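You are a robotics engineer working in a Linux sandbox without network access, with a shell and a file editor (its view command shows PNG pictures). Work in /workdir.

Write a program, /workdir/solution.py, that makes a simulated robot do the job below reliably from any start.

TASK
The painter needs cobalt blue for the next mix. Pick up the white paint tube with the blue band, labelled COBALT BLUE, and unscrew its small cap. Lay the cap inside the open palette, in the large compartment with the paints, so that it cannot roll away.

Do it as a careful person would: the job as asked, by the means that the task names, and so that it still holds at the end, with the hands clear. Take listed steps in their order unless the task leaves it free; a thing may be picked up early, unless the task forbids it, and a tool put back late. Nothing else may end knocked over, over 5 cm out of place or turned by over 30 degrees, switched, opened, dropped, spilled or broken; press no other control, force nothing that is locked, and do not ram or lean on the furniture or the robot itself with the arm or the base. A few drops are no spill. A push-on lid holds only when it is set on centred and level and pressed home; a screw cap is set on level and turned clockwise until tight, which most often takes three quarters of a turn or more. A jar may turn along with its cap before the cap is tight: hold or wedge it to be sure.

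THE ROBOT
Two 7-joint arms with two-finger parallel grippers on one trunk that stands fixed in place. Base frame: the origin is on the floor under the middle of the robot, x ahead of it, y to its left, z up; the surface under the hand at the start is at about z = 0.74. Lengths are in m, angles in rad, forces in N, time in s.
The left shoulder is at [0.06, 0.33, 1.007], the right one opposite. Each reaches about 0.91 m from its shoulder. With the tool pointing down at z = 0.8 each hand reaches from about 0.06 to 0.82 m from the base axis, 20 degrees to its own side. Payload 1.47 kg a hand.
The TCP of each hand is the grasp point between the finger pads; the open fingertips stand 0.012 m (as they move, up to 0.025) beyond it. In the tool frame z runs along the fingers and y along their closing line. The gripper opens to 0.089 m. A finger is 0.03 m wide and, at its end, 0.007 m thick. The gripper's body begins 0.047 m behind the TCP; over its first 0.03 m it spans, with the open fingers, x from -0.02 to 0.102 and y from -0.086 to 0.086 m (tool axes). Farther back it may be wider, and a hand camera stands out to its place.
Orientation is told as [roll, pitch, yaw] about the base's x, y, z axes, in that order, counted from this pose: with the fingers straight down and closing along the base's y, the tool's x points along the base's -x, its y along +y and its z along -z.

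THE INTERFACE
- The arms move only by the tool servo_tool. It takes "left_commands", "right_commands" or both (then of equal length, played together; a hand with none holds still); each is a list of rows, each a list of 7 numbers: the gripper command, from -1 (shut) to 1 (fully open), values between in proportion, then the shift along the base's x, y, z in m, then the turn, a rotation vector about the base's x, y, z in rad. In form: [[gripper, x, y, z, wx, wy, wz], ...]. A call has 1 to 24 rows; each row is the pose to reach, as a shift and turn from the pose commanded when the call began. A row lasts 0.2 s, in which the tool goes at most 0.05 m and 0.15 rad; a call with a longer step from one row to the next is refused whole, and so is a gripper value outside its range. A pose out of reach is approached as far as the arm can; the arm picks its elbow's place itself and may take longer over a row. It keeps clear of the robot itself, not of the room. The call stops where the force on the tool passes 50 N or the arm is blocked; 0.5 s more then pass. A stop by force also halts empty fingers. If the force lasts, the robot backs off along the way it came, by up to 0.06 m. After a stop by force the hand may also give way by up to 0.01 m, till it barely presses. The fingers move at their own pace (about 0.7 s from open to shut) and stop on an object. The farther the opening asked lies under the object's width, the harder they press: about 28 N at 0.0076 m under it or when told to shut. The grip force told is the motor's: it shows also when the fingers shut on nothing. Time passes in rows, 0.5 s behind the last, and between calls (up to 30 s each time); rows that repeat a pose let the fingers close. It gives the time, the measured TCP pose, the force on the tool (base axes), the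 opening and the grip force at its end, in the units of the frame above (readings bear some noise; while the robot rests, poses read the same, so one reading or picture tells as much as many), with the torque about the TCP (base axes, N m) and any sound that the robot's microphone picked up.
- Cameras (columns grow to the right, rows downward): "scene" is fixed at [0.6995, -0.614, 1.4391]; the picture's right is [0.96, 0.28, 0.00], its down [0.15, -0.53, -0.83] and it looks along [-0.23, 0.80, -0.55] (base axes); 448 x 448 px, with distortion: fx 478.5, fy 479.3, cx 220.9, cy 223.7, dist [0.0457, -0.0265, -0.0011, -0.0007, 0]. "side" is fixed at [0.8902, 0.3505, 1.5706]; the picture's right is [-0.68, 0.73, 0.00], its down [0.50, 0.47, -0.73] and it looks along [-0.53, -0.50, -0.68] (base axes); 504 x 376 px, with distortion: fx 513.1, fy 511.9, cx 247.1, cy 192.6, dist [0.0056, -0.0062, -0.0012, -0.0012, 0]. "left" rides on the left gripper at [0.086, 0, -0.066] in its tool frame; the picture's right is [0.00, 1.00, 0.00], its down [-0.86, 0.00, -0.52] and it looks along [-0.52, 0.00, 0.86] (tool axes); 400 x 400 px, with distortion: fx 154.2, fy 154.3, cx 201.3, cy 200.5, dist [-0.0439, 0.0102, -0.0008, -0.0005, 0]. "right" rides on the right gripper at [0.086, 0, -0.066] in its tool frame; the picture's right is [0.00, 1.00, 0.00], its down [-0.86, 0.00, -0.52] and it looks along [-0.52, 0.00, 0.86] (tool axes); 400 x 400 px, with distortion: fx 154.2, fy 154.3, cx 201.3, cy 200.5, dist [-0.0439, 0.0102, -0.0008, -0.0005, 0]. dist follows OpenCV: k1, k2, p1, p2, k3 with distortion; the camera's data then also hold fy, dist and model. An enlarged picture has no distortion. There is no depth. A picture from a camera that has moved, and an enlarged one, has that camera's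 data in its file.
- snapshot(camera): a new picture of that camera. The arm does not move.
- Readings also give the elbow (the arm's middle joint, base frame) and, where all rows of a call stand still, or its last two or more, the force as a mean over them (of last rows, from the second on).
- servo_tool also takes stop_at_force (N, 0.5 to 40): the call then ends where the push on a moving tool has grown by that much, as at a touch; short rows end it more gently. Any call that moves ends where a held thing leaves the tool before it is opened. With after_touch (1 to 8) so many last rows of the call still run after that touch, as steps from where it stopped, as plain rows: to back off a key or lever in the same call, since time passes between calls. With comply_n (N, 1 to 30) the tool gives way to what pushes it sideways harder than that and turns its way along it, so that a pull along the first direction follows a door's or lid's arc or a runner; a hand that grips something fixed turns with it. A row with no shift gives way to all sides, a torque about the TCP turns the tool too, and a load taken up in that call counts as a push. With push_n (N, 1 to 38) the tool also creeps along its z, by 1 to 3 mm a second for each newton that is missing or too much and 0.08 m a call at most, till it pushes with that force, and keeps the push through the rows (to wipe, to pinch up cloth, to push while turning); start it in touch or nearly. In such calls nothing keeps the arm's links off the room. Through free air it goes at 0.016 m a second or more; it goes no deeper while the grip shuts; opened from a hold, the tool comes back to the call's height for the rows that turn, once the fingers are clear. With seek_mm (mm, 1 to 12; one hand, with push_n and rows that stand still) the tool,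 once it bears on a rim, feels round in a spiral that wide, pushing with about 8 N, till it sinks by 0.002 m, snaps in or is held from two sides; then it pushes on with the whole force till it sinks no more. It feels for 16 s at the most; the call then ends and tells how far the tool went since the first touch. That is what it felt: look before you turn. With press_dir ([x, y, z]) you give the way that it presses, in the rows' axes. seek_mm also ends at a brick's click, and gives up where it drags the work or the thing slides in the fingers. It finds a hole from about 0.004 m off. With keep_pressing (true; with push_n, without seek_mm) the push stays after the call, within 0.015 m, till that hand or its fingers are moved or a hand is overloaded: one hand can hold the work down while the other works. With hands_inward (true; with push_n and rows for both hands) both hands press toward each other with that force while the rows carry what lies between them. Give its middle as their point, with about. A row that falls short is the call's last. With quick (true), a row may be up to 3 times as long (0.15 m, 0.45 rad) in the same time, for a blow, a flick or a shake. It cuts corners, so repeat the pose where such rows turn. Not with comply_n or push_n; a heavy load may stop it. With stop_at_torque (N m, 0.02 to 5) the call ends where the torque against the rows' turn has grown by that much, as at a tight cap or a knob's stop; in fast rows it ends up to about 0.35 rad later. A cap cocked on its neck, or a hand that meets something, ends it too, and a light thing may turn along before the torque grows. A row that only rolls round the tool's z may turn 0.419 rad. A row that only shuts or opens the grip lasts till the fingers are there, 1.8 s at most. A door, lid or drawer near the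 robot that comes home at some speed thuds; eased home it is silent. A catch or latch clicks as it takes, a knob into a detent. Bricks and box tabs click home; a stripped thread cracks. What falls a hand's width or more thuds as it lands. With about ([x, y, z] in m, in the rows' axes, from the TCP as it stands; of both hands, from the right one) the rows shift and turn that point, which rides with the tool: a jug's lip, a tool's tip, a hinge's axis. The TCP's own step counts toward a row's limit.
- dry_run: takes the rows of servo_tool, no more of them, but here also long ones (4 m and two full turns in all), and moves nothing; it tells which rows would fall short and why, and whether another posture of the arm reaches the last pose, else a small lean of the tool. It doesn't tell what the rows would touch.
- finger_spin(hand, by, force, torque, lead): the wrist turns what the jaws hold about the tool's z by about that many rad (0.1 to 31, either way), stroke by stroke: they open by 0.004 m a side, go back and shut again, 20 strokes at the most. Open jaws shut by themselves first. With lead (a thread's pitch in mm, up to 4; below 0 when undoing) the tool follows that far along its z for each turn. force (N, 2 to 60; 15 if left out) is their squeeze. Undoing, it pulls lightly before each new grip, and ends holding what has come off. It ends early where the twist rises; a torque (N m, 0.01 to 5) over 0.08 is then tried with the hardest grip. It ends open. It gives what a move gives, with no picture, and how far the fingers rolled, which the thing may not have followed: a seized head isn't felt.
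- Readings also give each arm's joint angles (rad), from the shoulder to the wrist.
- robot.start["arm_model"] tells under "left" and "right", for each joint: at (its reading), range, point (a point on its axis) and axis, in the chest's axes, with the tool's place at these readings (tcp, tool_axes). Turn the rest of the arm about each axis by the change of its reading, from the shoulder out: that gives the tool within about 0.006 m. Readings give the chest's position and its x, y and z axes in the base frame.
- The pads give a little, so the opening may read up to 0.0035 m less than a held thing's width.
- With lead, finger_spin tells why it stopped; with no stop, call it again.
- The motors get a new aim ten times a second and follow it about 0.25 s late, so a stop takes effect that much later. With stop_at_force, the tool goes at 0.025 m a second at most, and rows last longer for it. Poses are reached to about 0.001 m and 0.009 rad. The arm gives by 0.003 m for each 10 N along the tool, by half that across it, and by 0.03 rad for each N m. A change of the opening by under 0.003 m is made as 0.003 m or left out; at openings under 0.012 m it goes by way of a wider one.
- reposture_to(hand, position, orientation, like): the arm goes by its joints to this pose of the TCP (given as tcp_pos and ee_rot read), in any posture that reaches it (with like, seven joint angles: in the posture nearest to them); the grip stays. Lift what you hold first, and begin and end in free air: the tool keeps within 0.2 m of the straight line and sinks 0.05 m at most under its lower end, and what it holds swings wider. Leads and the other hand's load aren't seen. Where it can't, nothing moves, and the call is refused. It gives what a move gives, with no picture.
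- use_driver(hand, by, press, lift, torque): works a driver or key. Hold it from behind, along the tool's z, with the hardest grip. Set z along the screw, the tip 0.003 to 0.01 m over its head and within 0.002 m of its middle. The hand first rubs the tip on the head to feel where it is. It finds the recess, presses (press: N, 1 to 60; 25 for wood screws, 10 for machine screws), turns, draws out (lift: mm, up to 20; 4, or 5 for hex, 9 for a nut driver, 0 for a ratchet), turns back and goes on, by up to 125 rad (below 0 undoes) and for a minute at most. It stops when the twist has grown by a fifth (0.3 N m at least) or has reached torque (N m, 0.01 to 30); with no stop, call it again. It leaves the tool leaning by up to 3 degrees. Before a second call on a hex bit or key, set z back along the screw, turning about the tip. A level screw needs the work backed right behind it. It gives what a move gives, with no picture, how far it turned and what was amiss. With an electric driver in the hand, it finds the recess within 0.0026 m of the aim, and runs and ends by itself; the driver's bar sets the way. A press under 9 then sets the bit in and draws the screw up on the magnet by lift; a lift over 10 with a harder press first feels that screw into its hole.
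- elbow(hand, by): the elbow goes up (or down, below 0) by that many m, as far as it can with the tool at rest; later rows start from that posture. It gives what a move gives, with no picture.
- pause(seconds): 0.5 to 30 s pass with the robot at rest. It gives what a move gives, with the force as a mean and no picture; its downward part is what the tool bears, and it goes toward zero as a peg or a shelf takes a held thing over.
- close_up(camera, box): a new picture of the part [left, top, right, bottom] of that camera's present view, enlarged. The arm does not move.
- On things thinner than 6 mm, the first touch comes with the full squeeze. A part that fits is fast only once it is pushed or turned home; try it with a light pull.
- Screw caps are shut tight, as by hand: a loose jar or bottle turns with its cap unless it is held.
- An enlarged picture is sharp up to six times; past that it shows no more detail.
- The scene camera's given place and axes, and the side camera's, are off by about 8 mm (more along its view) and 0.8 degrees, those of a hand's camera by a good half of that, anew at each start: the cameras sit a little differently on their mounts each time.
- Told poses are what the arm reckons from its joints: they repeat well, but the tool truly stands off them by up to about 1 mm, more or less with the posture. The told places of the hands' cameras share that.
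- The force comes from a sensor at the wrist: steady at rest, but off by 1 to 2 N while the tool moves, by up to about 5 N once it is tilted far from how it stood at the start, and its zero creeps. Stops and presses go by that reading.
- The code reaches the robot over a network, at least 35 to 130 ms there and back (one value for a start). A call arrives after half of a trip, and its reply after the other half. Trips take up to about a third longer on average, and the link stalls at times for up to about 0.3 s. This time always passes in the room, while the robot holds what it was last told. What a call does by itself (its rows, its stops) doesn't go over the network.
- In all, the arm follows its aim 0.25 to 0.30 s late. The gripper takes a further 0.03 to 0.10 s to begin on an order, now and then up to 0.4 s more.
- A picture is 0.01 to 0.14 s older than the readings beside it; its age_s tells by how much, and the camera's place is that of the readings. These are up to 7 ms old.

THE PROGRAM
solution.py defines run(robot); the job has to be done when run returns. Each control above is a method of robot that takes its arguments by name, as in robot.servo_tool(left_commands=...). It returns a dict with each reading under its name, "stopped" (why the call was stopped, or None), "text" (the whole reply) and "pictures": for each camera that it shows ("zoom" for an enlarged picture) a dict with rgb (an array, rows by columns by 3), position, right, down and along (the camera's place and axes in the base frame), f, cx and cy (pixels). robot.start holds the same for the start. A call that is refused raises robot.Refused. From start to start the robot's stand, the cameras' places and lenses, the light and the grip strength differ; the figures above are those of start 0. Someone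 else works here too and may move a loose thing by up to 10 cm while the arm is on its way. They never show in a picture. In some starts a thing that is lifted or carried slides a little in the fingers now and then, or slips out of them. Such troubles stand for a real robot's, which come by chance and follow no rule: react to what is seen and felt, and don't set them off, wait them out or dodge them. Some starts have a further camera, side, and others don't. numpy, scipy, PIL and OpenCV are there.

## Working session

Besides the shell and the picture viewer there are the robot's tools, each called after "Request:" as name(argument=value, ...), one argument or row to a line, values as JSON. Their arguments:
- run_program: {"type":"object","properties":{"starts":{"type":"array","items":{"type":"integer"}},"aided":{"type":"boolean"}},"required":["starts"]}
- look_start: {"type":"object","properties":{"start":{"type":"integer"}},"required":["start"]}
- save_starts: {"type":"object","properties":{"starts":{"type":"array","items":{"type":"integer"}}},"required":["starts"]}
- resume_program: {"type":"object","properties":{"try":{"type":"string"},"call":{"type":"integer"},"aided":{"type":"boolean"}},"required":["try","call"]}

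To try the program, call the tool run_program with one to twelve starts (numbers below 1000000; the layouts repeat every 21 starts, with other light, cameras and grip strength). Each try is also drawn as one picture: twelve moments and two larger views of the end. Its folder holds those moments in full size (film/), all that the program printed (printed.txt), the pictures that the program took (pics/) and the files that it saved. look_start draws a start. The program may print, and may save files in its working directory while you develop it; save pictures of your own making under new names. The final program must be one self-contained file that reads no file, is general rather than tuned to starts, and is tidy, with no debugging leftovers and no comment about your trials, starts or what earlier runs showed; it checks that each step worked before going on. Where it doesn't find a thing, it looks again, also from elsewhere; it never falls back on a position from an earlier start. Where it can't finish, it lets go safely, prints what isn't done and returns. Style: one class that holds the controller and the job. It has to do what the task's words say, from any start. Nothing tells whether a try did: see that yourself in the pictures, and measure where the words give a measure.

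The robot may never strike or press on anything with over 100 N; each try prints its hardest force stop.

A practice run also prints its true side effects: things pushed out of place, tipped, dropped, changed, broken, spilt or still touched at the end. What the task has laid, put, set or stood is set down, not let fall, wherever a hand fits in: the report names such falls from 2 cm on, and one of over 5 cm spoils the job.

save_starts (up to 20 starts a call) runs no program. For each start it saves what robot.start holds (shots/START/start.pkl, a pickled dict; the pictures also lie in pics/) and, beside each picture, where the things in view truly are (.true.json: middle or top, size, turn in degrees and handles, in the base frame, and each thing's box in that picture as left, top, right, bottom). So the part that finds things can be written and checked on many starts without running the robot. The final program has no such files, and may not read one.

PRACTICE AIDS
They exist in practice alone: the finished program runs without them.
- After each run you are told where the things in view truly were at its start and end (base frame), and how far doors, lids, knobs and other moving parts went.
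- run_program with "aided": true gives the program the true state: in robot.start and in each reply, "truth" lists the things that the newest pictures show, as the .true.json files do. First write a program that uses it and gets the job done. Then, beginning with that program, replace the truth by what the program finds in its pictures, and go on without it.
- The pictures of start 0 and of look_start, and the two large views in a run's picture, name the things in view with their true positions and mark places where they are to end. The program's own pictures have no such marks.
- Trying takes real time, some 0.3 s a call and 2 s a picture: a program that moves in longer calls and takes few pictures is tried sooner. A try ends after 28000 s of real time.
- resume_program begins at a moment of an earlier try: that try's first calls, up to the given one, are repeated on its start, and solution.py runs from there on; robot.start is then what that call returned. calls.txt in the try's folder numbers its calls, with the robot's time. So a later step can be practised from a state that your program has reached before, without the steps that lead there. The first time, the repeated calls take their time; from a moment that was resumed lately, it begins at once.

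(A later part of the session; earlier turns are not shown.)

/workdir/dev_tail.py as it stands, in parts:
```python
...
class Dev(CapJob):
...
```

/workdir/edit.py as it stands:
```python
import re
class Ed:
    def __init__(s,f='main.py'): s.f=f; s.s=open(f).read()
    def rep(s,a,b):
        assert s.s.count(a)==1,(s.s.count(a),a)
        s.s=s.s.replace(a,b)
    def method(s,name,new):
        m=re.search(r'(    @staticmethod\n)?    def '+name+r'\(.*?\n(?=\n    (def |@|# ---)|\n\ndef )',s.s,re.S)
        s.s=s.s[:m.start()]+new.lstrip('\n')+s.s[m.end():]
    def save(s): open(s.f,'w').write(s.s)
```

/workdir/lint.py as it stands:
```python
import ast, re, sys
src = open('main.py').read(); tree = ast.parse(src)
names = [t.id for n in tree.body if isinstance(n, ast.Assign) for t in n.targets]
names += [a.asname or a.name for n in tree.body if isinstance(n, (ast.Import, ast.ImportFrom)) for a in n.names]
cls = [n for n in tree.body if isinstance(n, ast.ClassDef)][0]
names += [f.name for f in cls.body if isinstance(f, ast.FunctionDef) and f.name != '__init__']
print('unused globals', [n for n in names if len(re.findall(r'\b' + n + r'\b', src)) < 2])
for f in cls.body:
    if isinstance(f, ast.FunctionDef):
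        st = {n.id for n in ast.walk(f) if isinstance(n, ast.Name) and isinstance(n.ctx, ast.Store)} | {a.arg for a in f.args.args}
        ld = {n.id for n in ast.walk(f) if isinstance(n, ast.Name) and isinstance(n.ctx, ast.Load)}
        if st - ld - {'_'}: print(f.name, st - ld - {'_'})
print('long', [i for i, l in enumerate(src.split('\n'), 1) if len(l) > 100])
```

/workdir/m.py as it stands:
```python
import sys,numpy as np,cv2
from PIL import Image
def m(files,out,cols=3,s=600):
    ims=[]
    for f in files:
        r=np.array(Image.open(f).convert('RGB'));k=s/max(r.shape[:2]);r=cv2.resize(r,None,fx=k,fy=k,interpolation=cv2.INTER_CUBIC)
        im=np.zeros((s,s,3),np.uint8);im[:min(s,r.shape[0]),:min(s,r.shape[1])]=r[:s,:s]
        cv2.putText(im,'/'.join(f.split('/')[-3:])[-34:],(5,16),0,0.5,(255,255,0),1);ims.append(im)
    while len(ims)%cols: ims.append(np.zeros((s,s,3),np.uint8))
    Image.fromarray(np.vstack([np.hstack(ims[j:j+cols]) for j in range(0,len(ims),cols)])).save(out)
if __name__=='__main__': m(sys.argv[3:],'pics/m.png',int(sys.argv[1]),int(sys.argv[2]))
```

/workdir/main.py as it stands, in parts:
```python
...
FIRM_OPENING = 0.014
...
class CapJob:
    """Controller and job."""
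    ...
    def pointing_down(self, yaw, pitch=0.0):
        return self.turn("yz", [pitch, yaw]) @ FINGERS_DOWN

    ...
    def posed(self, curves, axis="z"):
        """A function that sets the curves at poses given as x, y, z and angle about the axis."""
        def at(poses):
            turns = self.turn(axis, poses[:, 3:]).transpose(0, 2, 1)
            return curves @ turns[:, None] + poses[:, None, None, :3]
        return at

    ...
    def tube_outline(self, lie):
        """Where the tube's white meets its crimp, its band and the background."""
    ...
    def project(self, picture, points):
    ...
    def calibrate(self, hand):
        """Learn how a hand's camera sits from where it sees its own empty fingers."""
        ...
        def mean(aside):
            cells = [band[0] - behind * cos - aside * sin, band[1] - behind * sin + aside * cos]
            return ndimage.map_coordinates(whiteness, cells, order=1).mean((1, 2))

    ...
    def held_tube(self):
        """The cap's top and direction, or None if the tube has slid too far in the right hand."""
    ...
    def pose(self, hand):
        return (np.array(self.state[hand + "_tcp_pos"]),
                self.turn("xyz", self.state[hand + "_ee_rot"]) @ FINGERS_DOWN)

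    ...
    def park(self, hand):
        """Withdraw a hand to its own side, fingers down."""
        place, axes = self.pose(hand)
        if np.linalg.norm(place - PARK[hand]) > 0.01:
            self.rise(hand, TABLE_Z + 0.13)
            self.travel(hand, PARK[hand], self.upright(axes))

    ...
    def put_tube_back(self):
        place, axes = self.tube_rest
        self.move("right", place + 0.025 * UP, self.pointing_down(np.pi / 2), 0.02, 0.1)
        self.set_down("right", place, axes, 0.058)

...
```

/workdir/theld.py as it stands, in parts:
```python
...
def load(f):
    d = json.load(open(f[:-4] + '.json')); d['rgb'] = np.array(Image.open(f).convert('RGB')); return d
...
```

Request:
run_program(
  starts=[130,131,132,133,134,135,136,137,138,139,140,141],
)

```text
start 130: the program ran to its end; ended at 173 s after 78 calls; force stops 0; side effects: none; picture: runs/028_start130/film.png
truly, at the start (base frame, m): paint tube middle [0.43, 0.055, 0.748], turned -180.0 degrees; tube cap middle [0.43, 0.109, 0.756], turned -180.0 degrees
truly, at the end (base frame, m): paint tube middle [0.449, 0.037, 0.748], turned 170.0 degrees; water mister middle [0.57, 0.59, 0.852], turned -90.0 degrees; rigger brush middle [0.761, -0.206, 0.914], turned 5.0 degrees; paint tube middle [0.636, 0.434, 0.748], turned 98.0 degrees; detail brush middle [0.769, -0.216, 0.901], turned 5.0 degrees; round brush middle [0.772, -0.196, 0.901], turned 5.0 degrees
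truly, parts that move: upper paint drawer slides from 0 (shut) to 155 (open) mm: 0 at the start, 0 to 0 on the way, 0 at the end; palette lid turns from 0 (shut) to 109 (open) degrees: 109 at the start, 109 to 109 on the way, 109 at the end; lower paint drawer slides from 0 (shut) to 155 (open) mm: 0 at the start, 0 to 0 on the way, 0 at the end; easel frame turns from 0 (shut) to 7 (open) degrees: 0 at the start, 0 to 0 on the way, 0 at the end
Done: the cap is unscrewed and lies in the palette's large compartment.

start 131: the program ran to its end; ended at 159 s after 65 calls; force stops 0; side effects: none; picture: runs/028_start131/film.png
truly, at the start (base frame, m): paint tube middle [0.43, 0.004, 0.748], turned -180.0 degrees; tube cap middle [0.43, 0.059, 0.756], turned -180.0 degrees
truly, at the end (base frame, m): paint tube middle [0.431, 0.005, 0.748], turned -180.0 degrees; water mister middle [0.57, 0.54, 0.852], turned -90.0 degrees; rigger brush middle [0.761, -0.257, 0.914], turned 5.0 degrees; paint tube middle [0.636, 0.384, 0.748], turned 98.0 degrees; detail brush middle [0.769, -0.266, 0.901], turned 5.0 degrees; round brush middle [0.772, -0.246, 0.901], turned 5.0 degrees; tube cap middle [0.69, 0.392, 0.756], turned 98.0 degrees
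truly, parts that move: upper paint drawer slides from 0 (shut) to 155 (open) mm: 0 at the start, 0 to 0 on the way, 0 at the end; palette lid turns from 0 (shut) to 109 (open) degrees: 109 at the start, 109 to 109 on the way, 109 at the end; lower paint drawer slides from 0 (shut) to 155 (open) mm: 0 at the start, 0 to 0 on the way, 0 at the end; easel frame turns from 0 (shut) to 7 (open) degrees: 0 at the start, 0 to 0 on the way, 0 at the end
Done: the cap is unscrewed and lies in the palette's large compartment.

start 132: the program ran to its end; ended at 161 s after 65 calls; force stops 0; side effects: none; picture: runs/028_start132/film.png
truly, at the start (base frame, m): paint tube middle [0.48, 0.004, 0.748], turned -180.0 degrees; tube cap middle [0.48, 0.059, 0.756], turned -180.0 degrees
truly, at the end (base frame, m): paint tube middle [0.481, 0.004, 0.748], turned 180.0 degrees; water mister middle [0.62, 0.54, 0.852], turned -90.0 degrees; rigger brush middle [0.811, -0.258, 0.914], turned 5.0 degrees; paint tube middle [0.686, 0.384, 0.748], turned 98.0 degrees
truly, parts that move: upper paint drawer slides from 0 (shut) to 155 (open) mm: 0 at the start, 0 to 0 on the way, 0 at the end; palette lid turns from 0 (shut) to 109 (open) degrees: 109 at the start, 109 to 109 on the way, 109 at the end; lower paint drawer slides from 0 (shut) to 155 (open) mm: 0 at the start, 0 to 0 on the way, 0 at the end; bucket handle turns from -36 (shut) to 100 (open) degrees: -36 at the start, -36 to -36 on the way, -36 at the end
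Done: the cap is unscrewed and lies in the palette's large compartment.

start 133: the program ran to its end; ended at 160 s after 63 calls; force stops 0; side effects: none; picture: runs/028_start133/film.png
truly, at the start (base frame, m): paint tube middle [0.43, 0.054, 0.748], turned -180.0 degrees; tube cap middle [0.43, 0.109, 0.756], turned -180.0 degrees
truly, at the end (base frame, m): paint tube middle [0.43, 0.054, 0.748], turned 179.0 degrees; water mister middle [0.57, 0.59, 0.852], turned -90.0 degrees; rigger brush middle [0.761, -0.209, 0.914], turned 5.0 degrees; paint tube middle [0.636, 0.434, 0.748], turned 98.0 degrees; detail brush middle [0.769, -0.218, 0.901], turned 5.0 degrees; round brush middle [0.771, -0.198, 0.901], turned 5.0 degrees
truly, parts that move: upper paint drawer slides from 0 (shut) to 155 (open) mm: 0 at the start, 0 to 0 on the way, 0 at the end; palette lid turns from 0 (shut) to 109 (open) degrees: 109 at the start, 109 to 109 on the way, 109 at the end; lower paint drawer slides from 0 (shut) to 155 (open) mm: 0 at the start, 0 to 0 on the way, 0 at the end; easel frame turns from 0 (shut) to 7 (open) degrees: 0 at the start, 0 to 0 on the way, 0 at the end; bucket handle turns from -36 (shut) to 100 (open) degrees: -36 at the start, -36 to -36 on the way, -36 at the end
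Done: the cap is unscrewed and lies in the palette's large compartment.

start 134: the program ran to its end; ended at 156 s after 63 calls; force stops 0; side effects: none; picture: runs/028_start134/film.png
truly, at the start (base frame, m): paint tube middle [0.43, 0.004, 0.748], turned -180.0 degrees; tube cap middle [0.43, 0.059, 0.756], turned -180.0 degrees
truly, at the end (base frame, m): paint tube middle [0.431, 0.004, 0.748], turned 180.0 degrees; water mister middle [0.57, 0.54, 0.852], turned -90.0 degrees; rigger brush middle [0.761, -0.257, 0.914], turned 5.0 degrees; paint tube middle [0.636, 0.384, 0.748], turned 98.0 degrees; detail brush middle [0.769, -0.266, 0.901], turned 5.0 degrees; round brush middle [0.772, -0.246, 0.901], turned 5.0 degrees; tube cap middle [0.69, 0.392, 0.756], turned 98.0 degrees
truly, parts that move: upper paint drawer slides from 0 (shut) to 155 (open) mm: 0 at the start, 0 to 0 on the way, 0 at the end; palette lid turns from 0 (shut) to 109 (open) degrees: 109 at the start, 109 to 109 on the way, 109 at the end; lower paint drawer slides from 0 (shut) to 155 (open) mm: 0 at the start, 0 to 0 on the way, 0 at the end; bucket handle turns from -36 (shut) to 100 (open) degrees: -36 at the start, -36 to -36 on the way, -36 at the end; easel frame turns from 0 (shut) to 7 (open) degrees: 0 at the start, 0 to 0 on the way, 0 at the end
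Done: the cap is unscrewed and lies in the palette's large compartment.

start 135: the program ran to its end; ended at 215 s after 85 calls; force stops 0; side effects: none; picture: runs/028_start135/film.png
truly, at the start (base frame, m): paint tube middle [0.48, 0.004, 0.748], turned -180.0 degrees; tube cap middle [0.48, 0.059, 0.756], turned -180.0 degrees
truly, at the end (base frame, m): paint tube middle [0.48, 0.004, 0.748], turned -180.0 degrees; water mister middle [0.62, 0.54, 0.852], turned -90.0 degrees; rigger brush middle [0.811, -0.257, 0.914], turned 5.0 degrees; paint tube middle [0.686, 0.384, 0.748], turned 98.0 degrees
truly, parts that move: upper paint drawer slides from 0 (shut) to 155 (open) mm: 0 at the start, 0 to 0 on the way, 0 at the end; palette lid turns from 0 (shut) to 109 (open) degrees: 109 at the start, 109 to 109 on the way, 109 at the end; lower paint drawer slides from 0 (shut) to 155 (open) mm: 0 at the start, 0 to 0 on the way, 0 at the end; easel frame turns from 0 (shut) to 7 (open) degrees: 0 at the start, 0 to 0 on the way, 0 at the end
Done: the cap is unscrewed and lies in the palette's large compartment.

start 136: the program ran to its end; ended at 157 s after 63 calls; force stops 0; side effects: none; picture: runs/028_start136/film.png
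truly, at the start (base frame, m): paint tube middle [0.43, 0.054, 0.748], turned -180.0 degrees; tube cap middle [0.43, 0.109, 0.756], turned -180.0 degrees
truly, at the end (base frame, m): paint tube middle [0.431, 0.055, 0.748], turned -180.0 degrees; water mister middle [0.57, 0.59, 0.852], turned -90.0 degrees; rigger brush middle [0.761, -0.208, 0.914], turned 5.0 degrees; paint tube middle [0.636, 0.434, 0.748], turned 98.0 degrees; detail brush middle [0.769, -0.218, 0.901], turned 5.0 degrees; round brush middle [0.771, -0.198, 0.901], turned 5.0 degrees
truly, parts that move: upper paint drawer slides from 0 (shut) to 155 (open) mm: 0 at the start, 0 to 0 on the way, 0 at the end; palette lid turns from 0 (shut) to 109 (open) degrees: 109 at the start, 109 to 109 on the way, 109 at the end; lower paint drawer slides from 0 (shut) to 155 (open) mm: 0 at the start, 0 to 0 on the way, 0 at the end; easel frame turns from 0 (shut) to 7 (open) degrees: 0 at the start, 0 to 0 on the way, 0 at the end; bucket handle turns from -36 (shut) to 100 (open) degrees: -36 at the start, -36 to -36 on the way, -36 at the end
Done: the cap is unscrewed and lies in the palette's large compartment.

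start 137: the program ran to its end; ended at 166 s after 65 calls; force stops 0; side effects: none; picture: runs/028_start137/film.png
truly, at the start (base frame, m): paint tube middle [0.43, 0.004, 0.748], turned -180.0 degrees
truly, at the end (base frame, m): paint tube middle [0.429, 0.004, 0.748], turned -180.0 degrees; water mister trigger middle [0.57, 0.57, 0.92], turned to -0.0 degrees (shut 0.0, open 20.0); water mister middle [0.57, 0.54, 0.852], turned -90.0 degrees; rigger brush middle [0.761, -0.257, 0.914], turned 5.0 degrees; paint tube middle [0.636, 0.384, 0.748], turned 98.0 degrees; detail brush middle [0.769, -0.266, 0.901], turned 5.0 degrees; round brush middle [0.772, -0.246, 0.901], turned 5.0 degrees
truly, parts that move: upper paint drawer slides from 0 (shut) to 155 (open) mm: 0 at the start, 0 to 0 on the way, 0 at the end; palette lid turns from 0 (shut) to 109 (open) degrees: 109 at the start, 109 to 109 on the way, 109 at the end; lower paint drawer slides from 0 (shut) to 155 (open) mm: 0 at the start, 0 to 0 on the way, 0 at the end; water mister trigger turns from 0 (shut) to 20 (open) degrees: -0 at the start, -0 to -0 on the way, -0 at the end; bucket handle turns from -36 (shut) to 100 (open) degrees: -36 at the start, -36 to -36 on the way, -36 at the end; easel frame turns from 0 (shut) to 7 (open) degrees: 0 at the start, 0 to 0 on the way, 0 at the end
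Done: the cap is unscrewed and lies in the palette's large compartment.

start 138: the program ran to its end; ended at 166 s after 65 calls; force stops 0; side effects: none; picture: runs/028_start138/film.png
truly, at the start (base frame, m): paint tube middle [0.43, 0.054, 0.748], turned -180.0 degrees; tube cap middle [0.43, 0.109, 0.756], turned -180.0 degrees
truly, at the end (base frame, m): paint tube middle [0.431, 0.054, 0.748], turned 179.0 degrees; water mister middle [0.57, 0.59, 0.852], turned -90.0 degrees; rigger brush middle [0.761, -0.207, 0.914], turned 5.0 degrees; paint tube middle [0.636, 0.434, 0.748], turned 98.0 degrees; detail brush middle [0.769, -0.216, 0.901], turned 5.0 degrees; round brush middle [0.772, -0.196, 0.901], turned 5.0 degrees
truly, parts that move: upper paint drawer slides from 0 (shut) to 155 (open) mm: 0 at the start, 0 to 0 on the way, 0 at the end; palette lid turns from 0 (shut) to 109 (open) degrees: 109 at the start, 109 to 109 on the way, 109 at the end; lower paint drawer slides from 0 (shut) to 155 (open) mm: 0 at the start, 0 to 0 on the way, 0 at the end; easel frame turns from 0 (shut) to 7 (open) degrees: 0 at the start, 0 to 0 on the way, 0 at the end
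Done: the cap is unscrewed and lies in the palette's large compartment.

start 139: the program ran to its end; ended at 159 s after 63 calls; force stops 0; side effects: none; picture: runs/028_start139/film.png
truly, at the start (base frame, m): paint tube middle [0.43, 0.005, 0.748], turned -180.0 degrees; tube cap middle [0.43, 0.059, 0.756], turned -180.0 degrees
truly, at the end (base frame, m): paint tube middle [0.429, 0.005, 0.748], turned 180.0 degrees; water mister middle [0.57, 0.54, 0.852], turned -90.0 degrees; rigger brush middle [0.761, -0.256, 0.914], turned 5.0 degrees; paint tube middle [0.636, 0.384, 0.748], turned 98.0 degrees; detail brush middle [0.769, -0.266, 0.901], turned 5.0 degrees; round brush middle [0.772, -0.246, 0.901], turned 5.0 degrees; tube cap middle [0.69, 0.392, 0.756], turned 98.0 degrees
truly, parts that move: upper paint drawer slides from 0 (shut) to 155 (open) mm: 0 at the start, 0 to 0 on the way, 0 at the end; palette lid turns from 0 (shut) to 109 (open) degrees: 109 at the start, 109 to 109 on the way, 109 at the end; lower paint drawer slides from 0 (shut) to 155 (open) mm: 0 at the start, 0 to 0 on the way, 0 at the end; bucket handle turns from -36 (shut) to 100 (open) degrees: -36 at the start, -36 to -36 on the way, -36 at the end; easel frame turns from 0 (shut) to 7 (open) degrees: 0 at the start, 0 to 0 on the way, 0 at the end
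Done: the cap is unscrewed and lies in the palette's large compartment.

start 140: the program ran to its end; ended at 160 s after 63 calls; force stops 0; side effects: none; picture: runs/028_start140/film.png
truly, at the start (base frame, m): paint tube middle [0.43, 0.004, 0.748], turned -180.0 degrees; tube cap middle [0.43, 0.059, 0.756], turned -180.0 degrees
truly, at the end (base frame, m): paint tube middle [0.428, 0.004, 0.748], turned -180.0 degrees; water mister middle [0.57, 0.54, 0.852], turned -90.0 degrees; rigger brush middle [0.761, -0.257, 0.914], turned 5.0 degrees; paint tube middle [0.636, 0.384, 0.748], turned 98.0 degrees; detail brush middle [0.769, -0.266, 0.901], turned 5.0 degrees; round brush middle [0.772, -0.246, 0.901], turned 5.0 degrees; tube cap middle [0.69, 0.392, 0.756], turned 98.0 degrees
truly, parts that move: upper paint drawer slides from 0 (shut) to 155 (open) mm: 0 at the start, 0 to 0 on the way, 0 at the end; palette lid turns from 0 (shut) to 109 (open) degrees: 109 at the start, 109 to 109 on the way, 109 at the end; lower paint drawer slides from 0 (shut) to 155 (open) mm: 0 at the start, 0 to 0 on the way, 0 at the end; bucket handle turns from -36 (shut) to 100 (open) degrees: -36 at the start, -36 to -36 on the way, -36 at the end; easel frame turns from 0 (shut) to 7 (open) degrees: 0 at the start, 0 to 0 on the way, 0 at the end
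Done: the cap is unscrewed and lies in the palette's large compartment.

start 141: the program ran to its end; ended at 158 s after 63 calls; force stops 0; side effects: none; picture: runs/028_start141/film.png
truly, at the start (base frame, m): paint tube middle [0.43, 0.005, 0.748], turned -180.0 degrees; tube cap middle [0.43, 0.059, 0.756], turned -180.0 degrees
truly, at the end (base frame, m): paint tube middle [0.431, 0.005, 0.748], turned -180.0 degrees; water mister middle [0.57, 0.54, 0.852], turned -90.0 degrees; rigger brush middle [0.761, -0.256, 0.914], turned 5.0 degrees; paint tube middle [0.636, 0.384, 0.748], turned 98.0 degrees; detail brush middle [0.77, -0.266, 0.901], turned 5.0 degrees; round brush middle [0.772, -0.246, 0.901], turned 5.0 degrees; tube cap middle [0.744, -0.1, 0.903], turned -51.0 degrees
truly, parts that move: upper paint drawer slides from 0 (shut) to 155 (open) mm: 0 at the start, 0 to 0 on the way, 0 at the end; palette lid turns from 0 (shut) to 109 (open) degrees: 109 at the start, 109 to 109 on the way, 109 at the end; lower paint drawer slides from 0 (shut) to 155 (open) mm: 0 at the start, 0 to 0 on the way, 0 at the end; bucket handle turns from -36 (shut) to 100 (open) degrees: -36 at the start, -36 to -36 on the way, -36 at the end
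Done: the cap is unscrewed and lies in the palette's large compartment.
```

```bash
cd /workdir && python3 m.py 4 400 $(for d in runs/028_*; do ls $d/pics/*_zoom.png | tail -1; done) && cp pics/m.png pics/ends.png; for s in 130 135; do echo "-- $s"; awk '{printf "%s:%s ", $2, substr($4,1,3)}' runs/028_start$s/calls.txt; echo; ls runs/028_start$s/pics/*.png | xargs -n1 basename | tr '\n' ' '; echo; done; ls runs/*/*held_tube*.pkl | wc -l; nproc
```

```text
-- 130
1.2:ser 3.2:ser 8.3:ser 8.4:clo 8.6:sna 10.5:ser 10.5:clo 10.7:sna 14.6:ser 14.6:clo 15.8:ser 19.2:ser 23.5:ser 27.8:ser 27.9:sna 29.4:ser 29.5:clo 29.7:clo 33.3:ser 33.3:clo 36.0:ser 36.1:clo 37.6:ser 38.6:ser 39.6:ser 40.9:ser 42.9:ser 44.0:ser 45.2:ser 47.3:ser 47.4:sna 49.3:ser 49.4:clo 49.6:clo 53.0:ser 53.1:clo 55.8:ser 55.9:clo 57.7:ser 58.6:ser 59.6:ser 60.6:ser 62.8:ser 62.8:clo 66.4:ser 66.5:clo 69.7:ser 72.7:ser 72.7:clo 76.1:ser 79.0:ser 79.1:clo 80.7:ser 80.7:clo 81.7:ser 82.7:ser 85.9:ser 87.2:ser 134.7:fin 136.7:ser 138.0:ser 140.2:ser 142.3:ser 143.4:pau 144.6:ser 145.9:ser 149.1:ser 152.6:ser 157.0:ser 159.6:ser 159.6:sna 161.4:ser 164.3:ser 165.5:ser 166.8:ser 169.6:ser 169.6:clo 172.8:ser 
000_left.png 000_right.png 000_scene.png 000_side.png 005_zoom.png 006_left.png 008_zoom.png 009_left.png 012_zoom.png 018_right.png 021_zoom.png 022_zoom.png 024_zoom.png 027_zoom.png 037_right.png 040_zoom.png 041_zoom.png 043_zoom.png 046_zoom.png 053_zoom.png 055_zoom.png 059_zoom.png 063_zoom.png 065_zoom.png 087_left.png 094_zoom.png 
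-- 135
1.2:ser 2.8:ser 8.1:ser 8.2:clo 8.5:sna 10.4:ser 10.5:clo 10.9:sna 14.6:ser 14.7:clo 15.8:ser 19.4:ser 23.9:ser 28.1:ser 28.2:sna 30.8:ser 30.9:clo 31.1:clo 34.6:ser 34.7:clo 37.6:ser 37.7:clo 39.4:ser 41.2:ser 42.3:ser 43.5:ser 45.7:ser 45.9:clo 48.9:ser 49.0:clo 53.0:ser 56.1:ser 56.2:clo 59.4:ser 62.4:ser 62.6:clo 64.1:ser 64.3:clo 65.3:ser 66.3:ser 69.6:ser 70.4:ser 118.1:fin 120.0:ser 121.2:ser 122.8:ser 125.1:ser 125.9:ser 128.7:ser 129.9:ser 131.8:ser 135.5:ser 139.1:ser 142.4:ser 143.3:ser 145.1:ser 145.2:clo 149.4:ser 152.8:ser 152.9:sna 156.0:ser 160.8:ser 165.7:ser 171.9:ser 172.0:clo 175.7:ser 179.5:ser 180.3:ser 182.2:ser 183.2:ser 184.2:ser 186.1:ser 188.1:ser 191.6:ser 194.9:ser 197.5:ser 197.6:sna 199.4:ser 202.4:ser 203.5:ser 204.7:ser 208.1:ser 211.2:ser 211.3:clo 214.7:ser 
000_left.png 000_right.png 000_scene.png 000_side.png 005_zoom.png 006_left.png 008_zoom.png 009_left.png 012_zoom.png 018_right.png 021_zoom.png 022_zoom.png 024_zoom.png 027_zoom.png 034_zoom.png 037_zoom.png 041_zoom.png 045_zoom.png 047_zoom.png 071_zoom.png 075_right.png 082_zoom.png 096_right.png 104_zoom.png 
22
2
```

View /workdir/pics/ends.png

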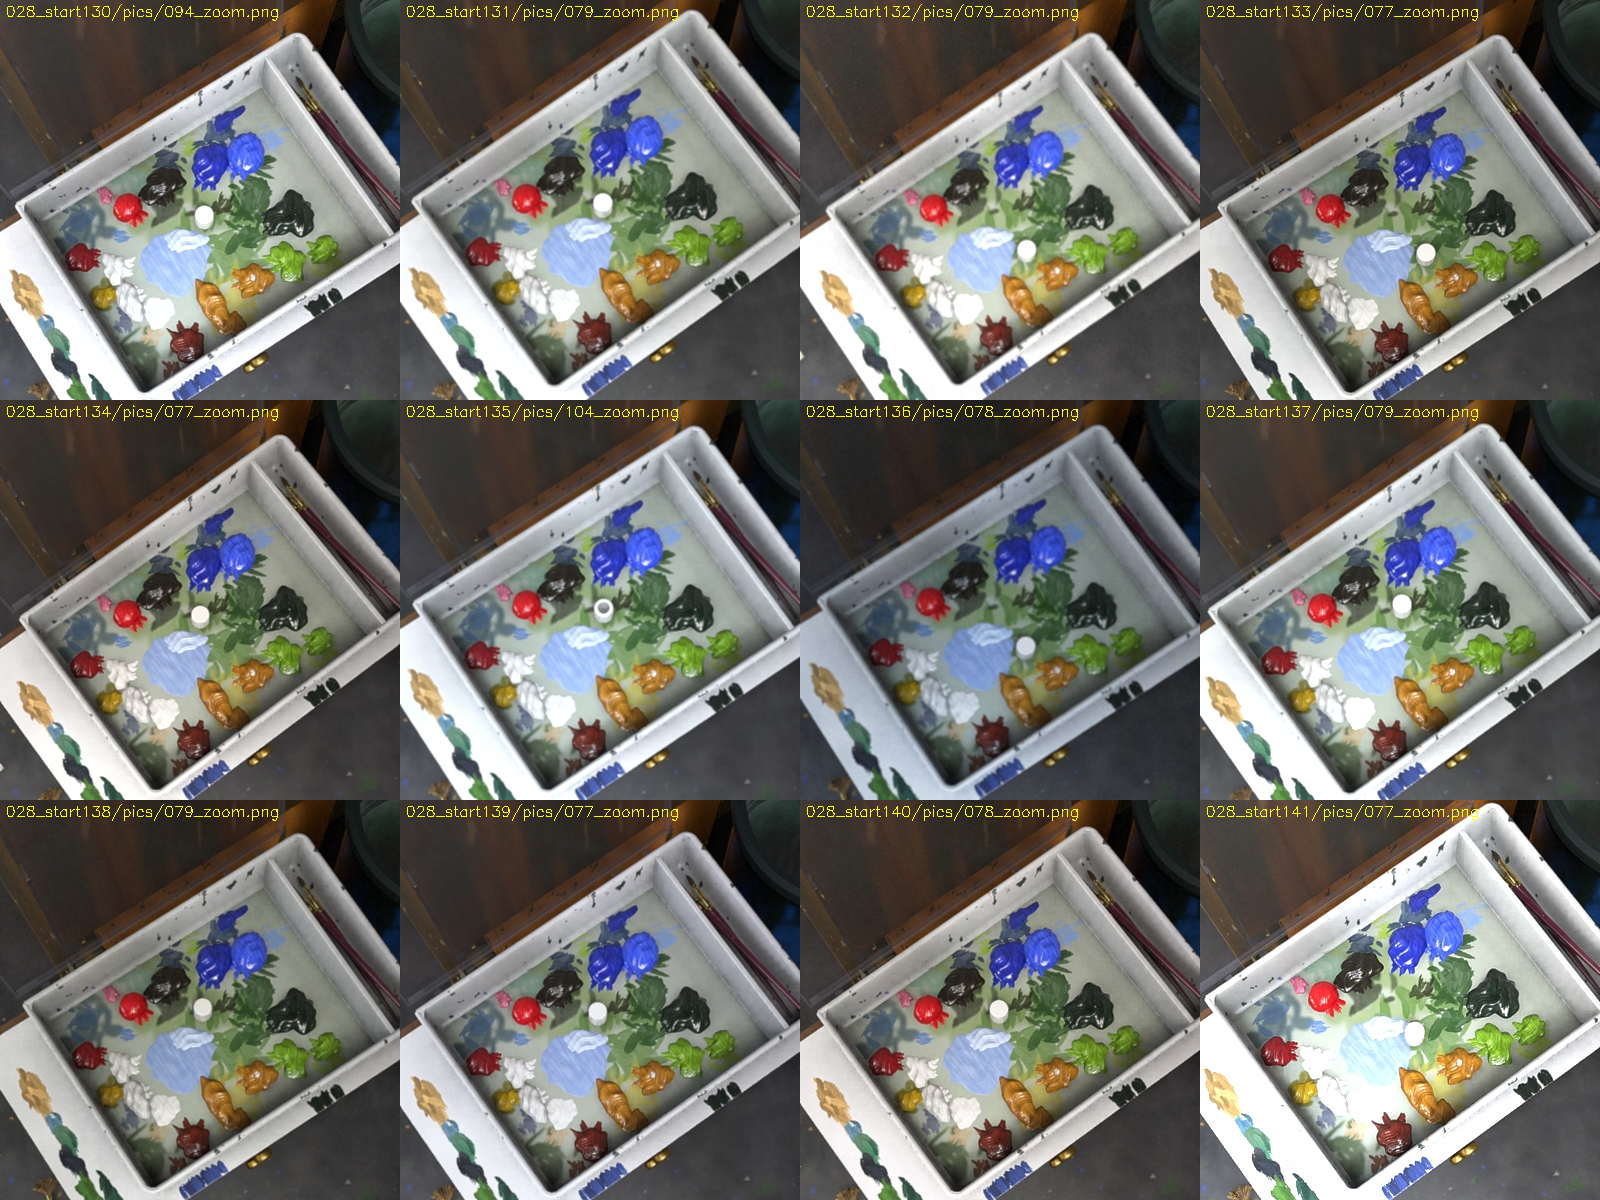

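```bash
cd /workdir && cat > theld2.py <<'EOF'
import glob, pickle, sys, types, numpy as np
from multiprocessing import Pool
import main
np.set_printoptions(suppress=True, precision=1, linewidth=200)
class J(main.CapJob):
    def look(s, c, box=None): return dict(s.pic, hand=c, tool_axes=s.pose(c)[1])
    def fit(s, *a, **k):
        s.r = super().fit(*a, **k); return s.r
def one(f):
    d = pickle.load(open(f, 'rb'))
    j = J(types.SimpleNamespace(start=d['st'])); j.mount = d['mount']; j.pic = d['pic']
    r = j.held_tube(); q, Q = j.pose('right'); L = Q @ main.FINGERS_DOWN
    T = {t['name']: t for t in d['truth'] or [] if np.linalg.norm(t['centre'] - q) < 0.1}
    o = '%s %s s%.2f %s' % (f[5:20], r is not None, j.r[0], j.r[1] * [1000, 1000, 1000, 57.3])
    if 'tube cap' in T and 'paint tube' in T:
        c, t = np.array(T['tube cap']['centre']), np.array(T['paint tube']['centre']); u = (c - t) / np.linalg.norm(c - t)
        o += ' true band %s yaw %s tilt %s' % (1000 * L.T @ (c - 0.0303 * u - q), T['paint tube']['yaw'], T['paint tube']['tilt'])
        if r is not None: o += ' err %.1f' % (1000 * np.linalg.norm(r[0] - c - 0.0047 * u))
    return o
if __name__ == '__main__':
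    for o in Pool(4).imap(one, sorted(glob.glob('runs/*/*held_tube*.pkl'))): print(o)
EOF
timeout 550 python3 theld2.py
```

```text
012_start1/10_h True s0.44 [ -1.8  -1.1 -14.5   0.9] true band [ -1.7  -0.  -16.1] yaw 180.0 tilt 41 err 1.9
012_start3/10_h True s0.44 [ -2.4  -0.9 -14.5   1.1] true band [ -2.6   0.6 -16.1] yaw 180.0 tilt 41 err 2.3
012_start8/10_h True s0.42 [ -2.4  -0.8 -15.5  -0.3] true band [ -2.8   0.9 -16.6] yaw 180.0 tilt 40 err 2.0
013_start10/15_ True s0.39 [ -1.4  -0.5 -15.3   0.2] true band [ -0.9  -0.1 -16.1] yaw -179.0 tilt 41 err 1.2
013_start12/10_ True s0.45 [ -2.5  -1.5 -14.6   0.3] true band [ -2.5   0.2 -17.1] yaw 180.0 tilt 40 err 2.8
013_start13/10_ True s0.45 [ -2.9  -1.1 -13.4   0.3] true band [ -4.   -0.1 -15.7] yaw 179.0 tilt 41 err 2.7
013_start14/10_ True s0.45 [ -2.6  -1.4 -14.3   1.2] true band [ -3.1  -0.5 -15.6] yaw 180.0 tilt 41 err 1.7
013_start15/10_ True s0.40 [ -2.7  -1.5 -14.5  -0.2] true band [ -2.7   0.6 -15.2] yaw -179.0 tilt 41 err 2.2
013_start16/10_ True s0.47 [ -2.1  -0.7 -14.1  -0.4] true band [ -2.8  -0.2 -16.3] yaw -180.0 tilt 41 err 2.9
013_start9/10_h True s0.40 [ -2.4  -1.1 -14.5   1.1] true band [ -2.    0.2 -15.6] yaw -179.0 tilt 41 err 2.0
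014_start12/20_ True s0.48 [ -4.5  -0.7 -13.4  -1.4] true band [ -4.6  -0.3 -14.8] yaw 176.0 tilt 37 err 0.5
014_start14/15_ True s0.45 [ -1.9  -0.5 -15.3   1.4] true band [ -2.2  -0.3 -15.5] yaw 180.0 tilt 41 err 0.5
014_start15/20_ True s0.41 [ -1.6  -1.  -14.8  -0.1] true band [ -2.3   0.7 -15.7] yaw -179.0 tilt 41 err 2.6
014_start9/20_h True s0.44 [ -1.7  -0.5 -14.3   1.9] true band [ -0.8   0.1 -15. ] yaw 179.0 tilt 40 err 1.4
021_start17/16_ True s0.48 [ -1.5  -1.  -15.1   1.5] true band [ -2.   -0.5 -15.6] yaw 180.0 tilt 40 err 0.7
021_start21/11_ True s0.50 [ -2.   -1.  -13.8   1.9] true band [ -2.7   0.3 -15.8] yaw 179.0 tilt 40 err 2.8
021_start22/11_ True s0.38 [ -3.4   0.  -14.   -5.2] true band [ -2.9  -0.5 -15.6] yaw -179.0 tilt 41 err 1.8
021_start23/11_ True s0.48 [ -1.9  -1.1 -14.9   0.3] true band [ -1.5  -0.7 -15.8] yaw 180.0 tilt 40 err 0.7
021_start24/16_ True s0.45 [ -2.1  -0.4 -15.   -4.9] true band [ -1.9   0.9 -14.6] yaw -180.0 tilt 41 err 1.7
021_start25/21_ True s0.46 [ -2.2  -0.7 -13.4  -0.3] true band [ -2.8   0.3 -15.5] yaw 179.0 tilt 41 err 2.2
023_start11/16_ True s0.45 [ -0.7  -1.1 -15.1   3.7] true band [ -0.4  -0.3 -15.6] yaw -3.0 tilt 40 err 0.9
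024_start26/11_ True s0.42 [ -2.9  -0.7 -14.7  -3.9] true band [ -2.2  -0.4 -15.8] yaw 180.0 tilt 40 err 1.1
```

```bash
cd /workdir && cat > theld3.py <<'EOF'
import json, sys, types, numpy as np, cv2
from PIL import Image
import main
np.set_printoptions(suppress=True, precision=1)
def load(f):
    d = json.load(open(f[:-4] + '.json')); d['rgb'] = np.array(Image.open(f).convert('RGB')); return d
M = np.array([[0, -0.8559, -0.5171], [1, 0, 0], [0, -0.5171, 0.8559]])
class J(main.CapJob):
    def pose(s, h): return s.P
    def look(s, c, box=None): return dict(s.pic, hand=c, tool_axes=s.P[1])
    def fit(s, *a, **k):
        s.r = super().fit(*a, **k); s.o = a[1](s.r[1][None])[0]; return s.r
    def at(s, f):
        s.pic = load(f); C = np.array([s.pic[k] for k in ('right', 'down', 'along')]).T
        A = C @ M.T; s.P = (np.array(s.pic['position']) - A @ [0.086, 0, -0.066], A)
CASES = (('118', '021', '034'), ('118', '067', '082'), ('118', '095', '108'), ('126', '038', '051'), ('126', '085', '098'))
if __name__ == '__main__':
    ims = []; rng = np.random.default_rng(0)
    for st, cal, held in CASES:
        d = 'runs/027_start%s/pics/' % st
        j = J(types.SimpleNamespace(start={}))
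        j.state = {'right_gripper_width': 0.058}; j.at(d + cal + '_zoom.png'); j.calibrate('right'); m = j.mount['right']
        j.state = {'right_gripper_width': 0.026}; j.at(d + held + '_zoom.png')
        im = cv2.resize(j.pic['rgb'], None, fx=2, fy=2)
        for k in range(6):
            j.mount['right'] = m + rng.normal(0, 0.0005, 3) * (k > 0)
            r = j.held_tube(); print(st, held, r is not None, '%.2f' % j.r[0], j.r[1] * [1000, 1000, 1000, 57.3])
            if k < 2:
                for c in j.project(j.look('right'), j.o): cv2.polylines(im, [np.int32(c * 2 + 1)], False, ((255, 0, 0), (0, 255, 0))[k], 1)
        ims.append(im[:, 200:580])
    Image.fromarray(np.hstack(ims)).save('pics/m.png')
EOF
python3 theld3.py
```

```text
118 034 True 0.45 [ -0.5  -1.3 -14.5   0.3]
118 034 True 0.45 [ -0.5  -1.5 -14.6   0.3]
118 034 True 0.45 [ -1.1  -0.8 -14.1   0.5]
118 034 True 0.45 [  0.1  -1.5 -14.5   0.2]
118 034 True 0.45 [  0.7  -1.3 -13.6  -0.3]
118 034 True 0.45 [ -0.1  -1.5 -14.3   0.3]
118 082 True 0.36 [ -2.3  -1.6 -14.5  -6.6]
118 082 True 0.37 [ -3.1  -2.  -14.3  -7.7]
118 082 True 0.44 [ 11.   -0.5 -24.2  -5.9]
118 082 True 0.37 [ -2.   -1.9 -14.5  -7.8]
118 082 True 0.37 [ -2.   -1.6 -14.3  -8.1]
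118 082 True 0.44 [  9.1  -0.7 -23.2  -4.9]
118 108 True 0.48 [  7.8  -0.5 -22.5  -4.9]
118 108 True 0.37 [ -4.3  -2.  -15.1  -6.6]
118 108 True 0.48 [  7.   -0.1 -22.5  -5. ]
118 108 True 0.37 [ -3.5  -0.7 -15.1  -6.9]
118 108 True 0.37 [ -4.7  -0.7 -14.3  -7.4]
118 108 True 0.48 [  8.6  -0.5 -22.9  -4.9]
126 051 True 0.43 [ -1.9  -1.  -14.3  -0.3]
126 051 True 0.43 [ -2.9  -0.7 -14.5  -7.1]
126 051 True 0.42 [ -2.   -0.9 -15.8  -5.4]
126 051 True 0.43 [ -1.6  -0.8 -14.1  -0.5]
126 051 True 0.43 [ -2.6  -0.3 -14.6  -0.5]
126 051 True 0.43 [ -1.5   0.  -15.   -7.4]
126 098 True 0.45 [ -3.5  -0.7 -13.8   0.3]
126 098 True 0.44 [ -3.   -0.7 -14.3  -2. ]
126 098 True 0.45 [ -3.5   0.2 -13.8   0.9]
126 098 True 0.46 [ -3.1  -1.  -13.1   1.4]
126 098 True 0.46 [ -2.9  -0.7 -14.1   2.6]
126 098 True 0.44 [ -4.4  -0.7 -14.7  -2.6]
```

View /workdir/pics/m.png

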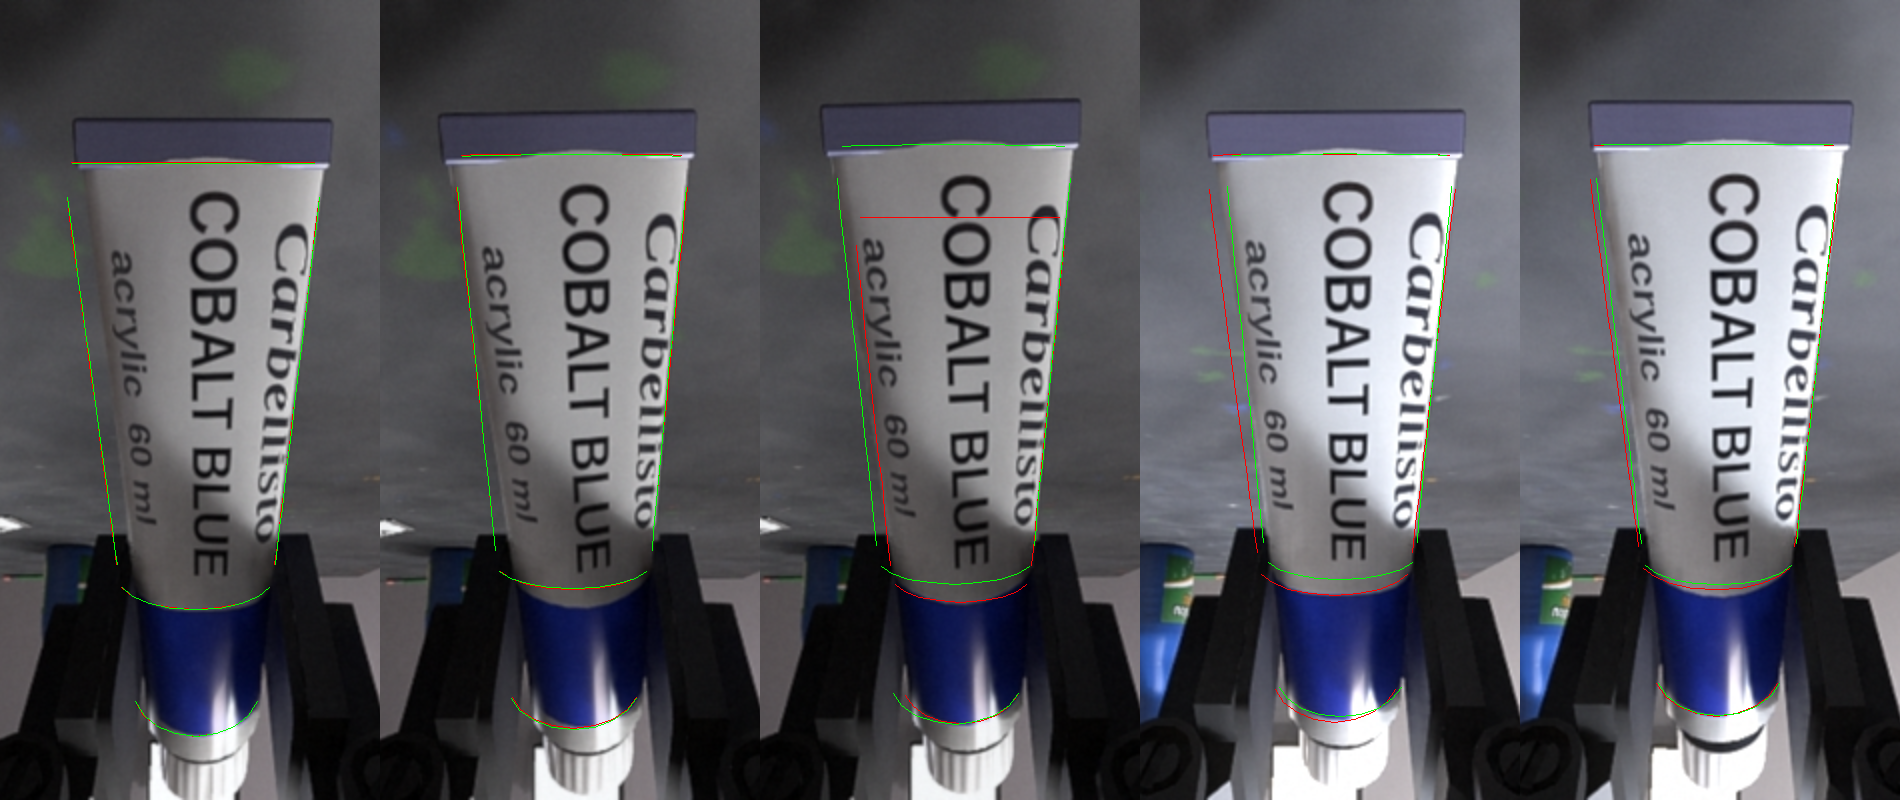

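```bash
cd /workdir && cat > theld4.py <<'EOF'
import glob, pickle, sys, types, numpy as np, os
from multiprocessing import Pool
import main, theld3
from theld3 import J, load
np.set_printoptions(suppress=True, precision=1, linewidth=220)
def cases():
    for run in sorted(glob.glob('runs/02[578]_*')):
        cal = None
        for f in sorted(glob.glob(run + '/pics/*_zoom.png')):
            d = load(f); A = np.array([d[k] for k in ('right', 'down', 'along')]).T @ theld3.M.T
            q = np.array(d['position']) - A @ [0.086, 0, -0.066]
            if abs(q[2] - 0.87) < 0.004 and A[2, 2] < -0.99 and (cal is None or int(f[-12:-9]) > int(cal[-12:-9]) + 1): cal = f
            if abs(q[2] - 0.837) < 0.003 and abs(A[1, 2] - 0.667) < 0.03: yield cal, f
def one(c):
    rng = np.random.default_rng(1)
    j = J(types.SimpleNamespace(start={}))
    j.state = {'right_gripper_width': 0.058}; j.at(c[0]); j.calibrate('right'); m = j.mount['right']; j.at(c[1])
    out = []
    for w in (1, 2, 3):
        j.tube_outline = lambda lie: np.repeat(main.CapJob.tube_outline(j, lie), [w] * 3 + [1] * 4, 0)
        res = []
        for width in (0.0255, 0.0262, 0.027):
            j.state = {'right_gripper_width': width}; j.mount['right'] = m + rng.normal(0, 0.0005, 3)
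            r = j.held_tube(); res.append([r is not None, j.r[0], *(j.r[1] * [1000, 1000, 1000, 57.3])])
        out.append(res)
    return c[1], np.array(out)
if __name__ == '__main__':
    R = Pool(2).map(one, list(cases())); pickle.dump(R, open('held4.pkl', 'wb'))
    A = np.array([r for _, r in R]); print(A.shape)
    for w in range(3):
        a = A[:, w].reshape(-1, 6)
        print('w', w + 1, 'ok', a[:, 0].mean(), 'score', np.percentile(a[:, 1] * 100, [0, 50, 100]), *[np.percentile(a[:, k], [0, 5, 50, 95, 100]) for k in (2, 4, 5)])
EOF
OMP_NUM_THREADS=1 timeout 570 python3 theld4.py
```

```text
(39, 3, 3, 6)
w 1 ok 1.0 score [36.8 44.7 53.4] [-4.5 -3.7 -1.9 10.4 13.5] [-26.5 -24.3 -14.9 -13.8 -11. ] [-10.6  -6.6   0.2   2.6   3.3]
w 2 ok 1.0 score [34.6 46.6 58.1] [-4.4 -3.8 -2.  -0.1 11.3] [-24.5 -16.7 -14.8 -13.5 -12.5] [-8.3 -6.6  0.6  2.7  4.1]
w 3 ok 1.0 score [33.4 48.  60.9] [-4.  -3.2 -1.5  0.   1.3] [-17.3 -16.3 -15.1 -13.8 -13.4] [-6.6 -0.5  1.5  3.2  4.2]
```

```bash
cd /workdir && python3 - <<'EOF'
from edit import Ed
e = Ed()
e.rep('''        tube = self.posed(self.tube_outline("flat") * [1, squeeze, 1], "y")
''', '''        weights = [3, 3, 3, 1, 1, 1, 1]     # crimp and band show better than the shaded sides
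        tube = self.posed(self.tube_outline("flat").repeat(weights, 0) * [1, squeeze, 1], "y")
''')
e.save()
EOF
python3 lint.py; timeout 300 python3 theld2.py | awk '{print $2, $3, $NF}' | tr '\n' ';'; sed -n 24,30p runs/028_start131/calls.txt
cat > probe_tail.py <<'EOF'

def run(robot):
    j = Dev(robot); j.opening.update(left=0.04, right=FIRM_OPENING)
    j.tube_rest = np.array([0.47, -0.07, 0.767]), j.pointing_down(np.pi / 2 + 0.9)
    j.put_tube_back(); j.park('right'); print(' ' * 3000)
EOF
cat main.py dev_tail.py probe_tail.py > solution.py
```

```text
unused globals []
long []
True s0.51 1.7;True s0.50 2.0;True s0.50 1.8;True s0.43 1.2;True s0.51 2.5;True s0.50 2.5;True s0.52 1.7;True s0.43 0.5;True s0.53 2.8;True s0.45 1.7;True s0.56 0.5;True s0.53 0.4;True s0.45 2.6;True s0.49 1.5;True s0.53 0.7;True s0.58 2.8;True s0.44 1.4;True s0.54 0.4;True s0.48 2.1;True s0.51 2.1;True s0.52 1.1;True s0.49 1.3;24 39.7 s servo_tool
25 40.8 s servo_tool
26 41.8 s servo_tool
27 44.0 s servo_tool
28 44.1 s close_up
29 47.1 s servo_tool
30 47.2 s close_up
```

Request:
resume_program(
  try="028_start131",
  call=27,
  aided=true,
)

```text
start 131: the program ran to its end; ended at 57 s after 6 calls; force stops 0; side effects: none; picture: runs/029_start131/film.png
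truly, at the start (base frame, m): paint tube middle [0.43, 0.004, 0.748], turned -180.0 degrees; tube cap middle [0.43, 0.059, 0.756], turned -180.0 degrees
truly, at the end (base frame, m): paint tube middle [0.495, -0.087, 0.748], turned -130.0 degrees; water mister trigger middle [0.57, 0.57, 0.92], turned to -0.0 degrees (shut 0.0, open 20.0); water mister middle [0.57, 0.54, 0.852], turned -90.0 degrees; rigger brush middle [0.761, -0.257, 0.914], turned 5.0 degrees; tube cap middle [0.452, -0.052, 0.756], turned -130.0 degrees; paint tube middle [0.636, 0.384, 0.748], turned 98.0 degrees; detail brush middle [0.769, -0.266, 0.901], turned 5.0 degrees; tube cap middle [0.69, 0.392, 0.756], turned 98.0 degrees
truly, parts that move: upper paint drawer slides from 0 (shut) to 155 (open) mm: 0 at the start, 0 to 0 on the way, 0 at the end; palette lid turns from 0 (shut) to 109 (open) degrees: 109 at the start, 109 to 109 on the way, 109 at the end; lower paint drawer slides from 0 (shut) to 155 (open) mm: 0 at the start, 0 to 0 on the way, 0 at the end; water mister trigger turns from 0 (shut) to 20 (open) degrees: -0 at the start, -0 to -0 on the way, -0 at the end
```

```bash
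cd /workdir && cp main.py solution.py && cp main.py main_v6.py && md5sum solution.py
```

```text
814b2ee57e9470eea48014b87d465f06  solution.py
```

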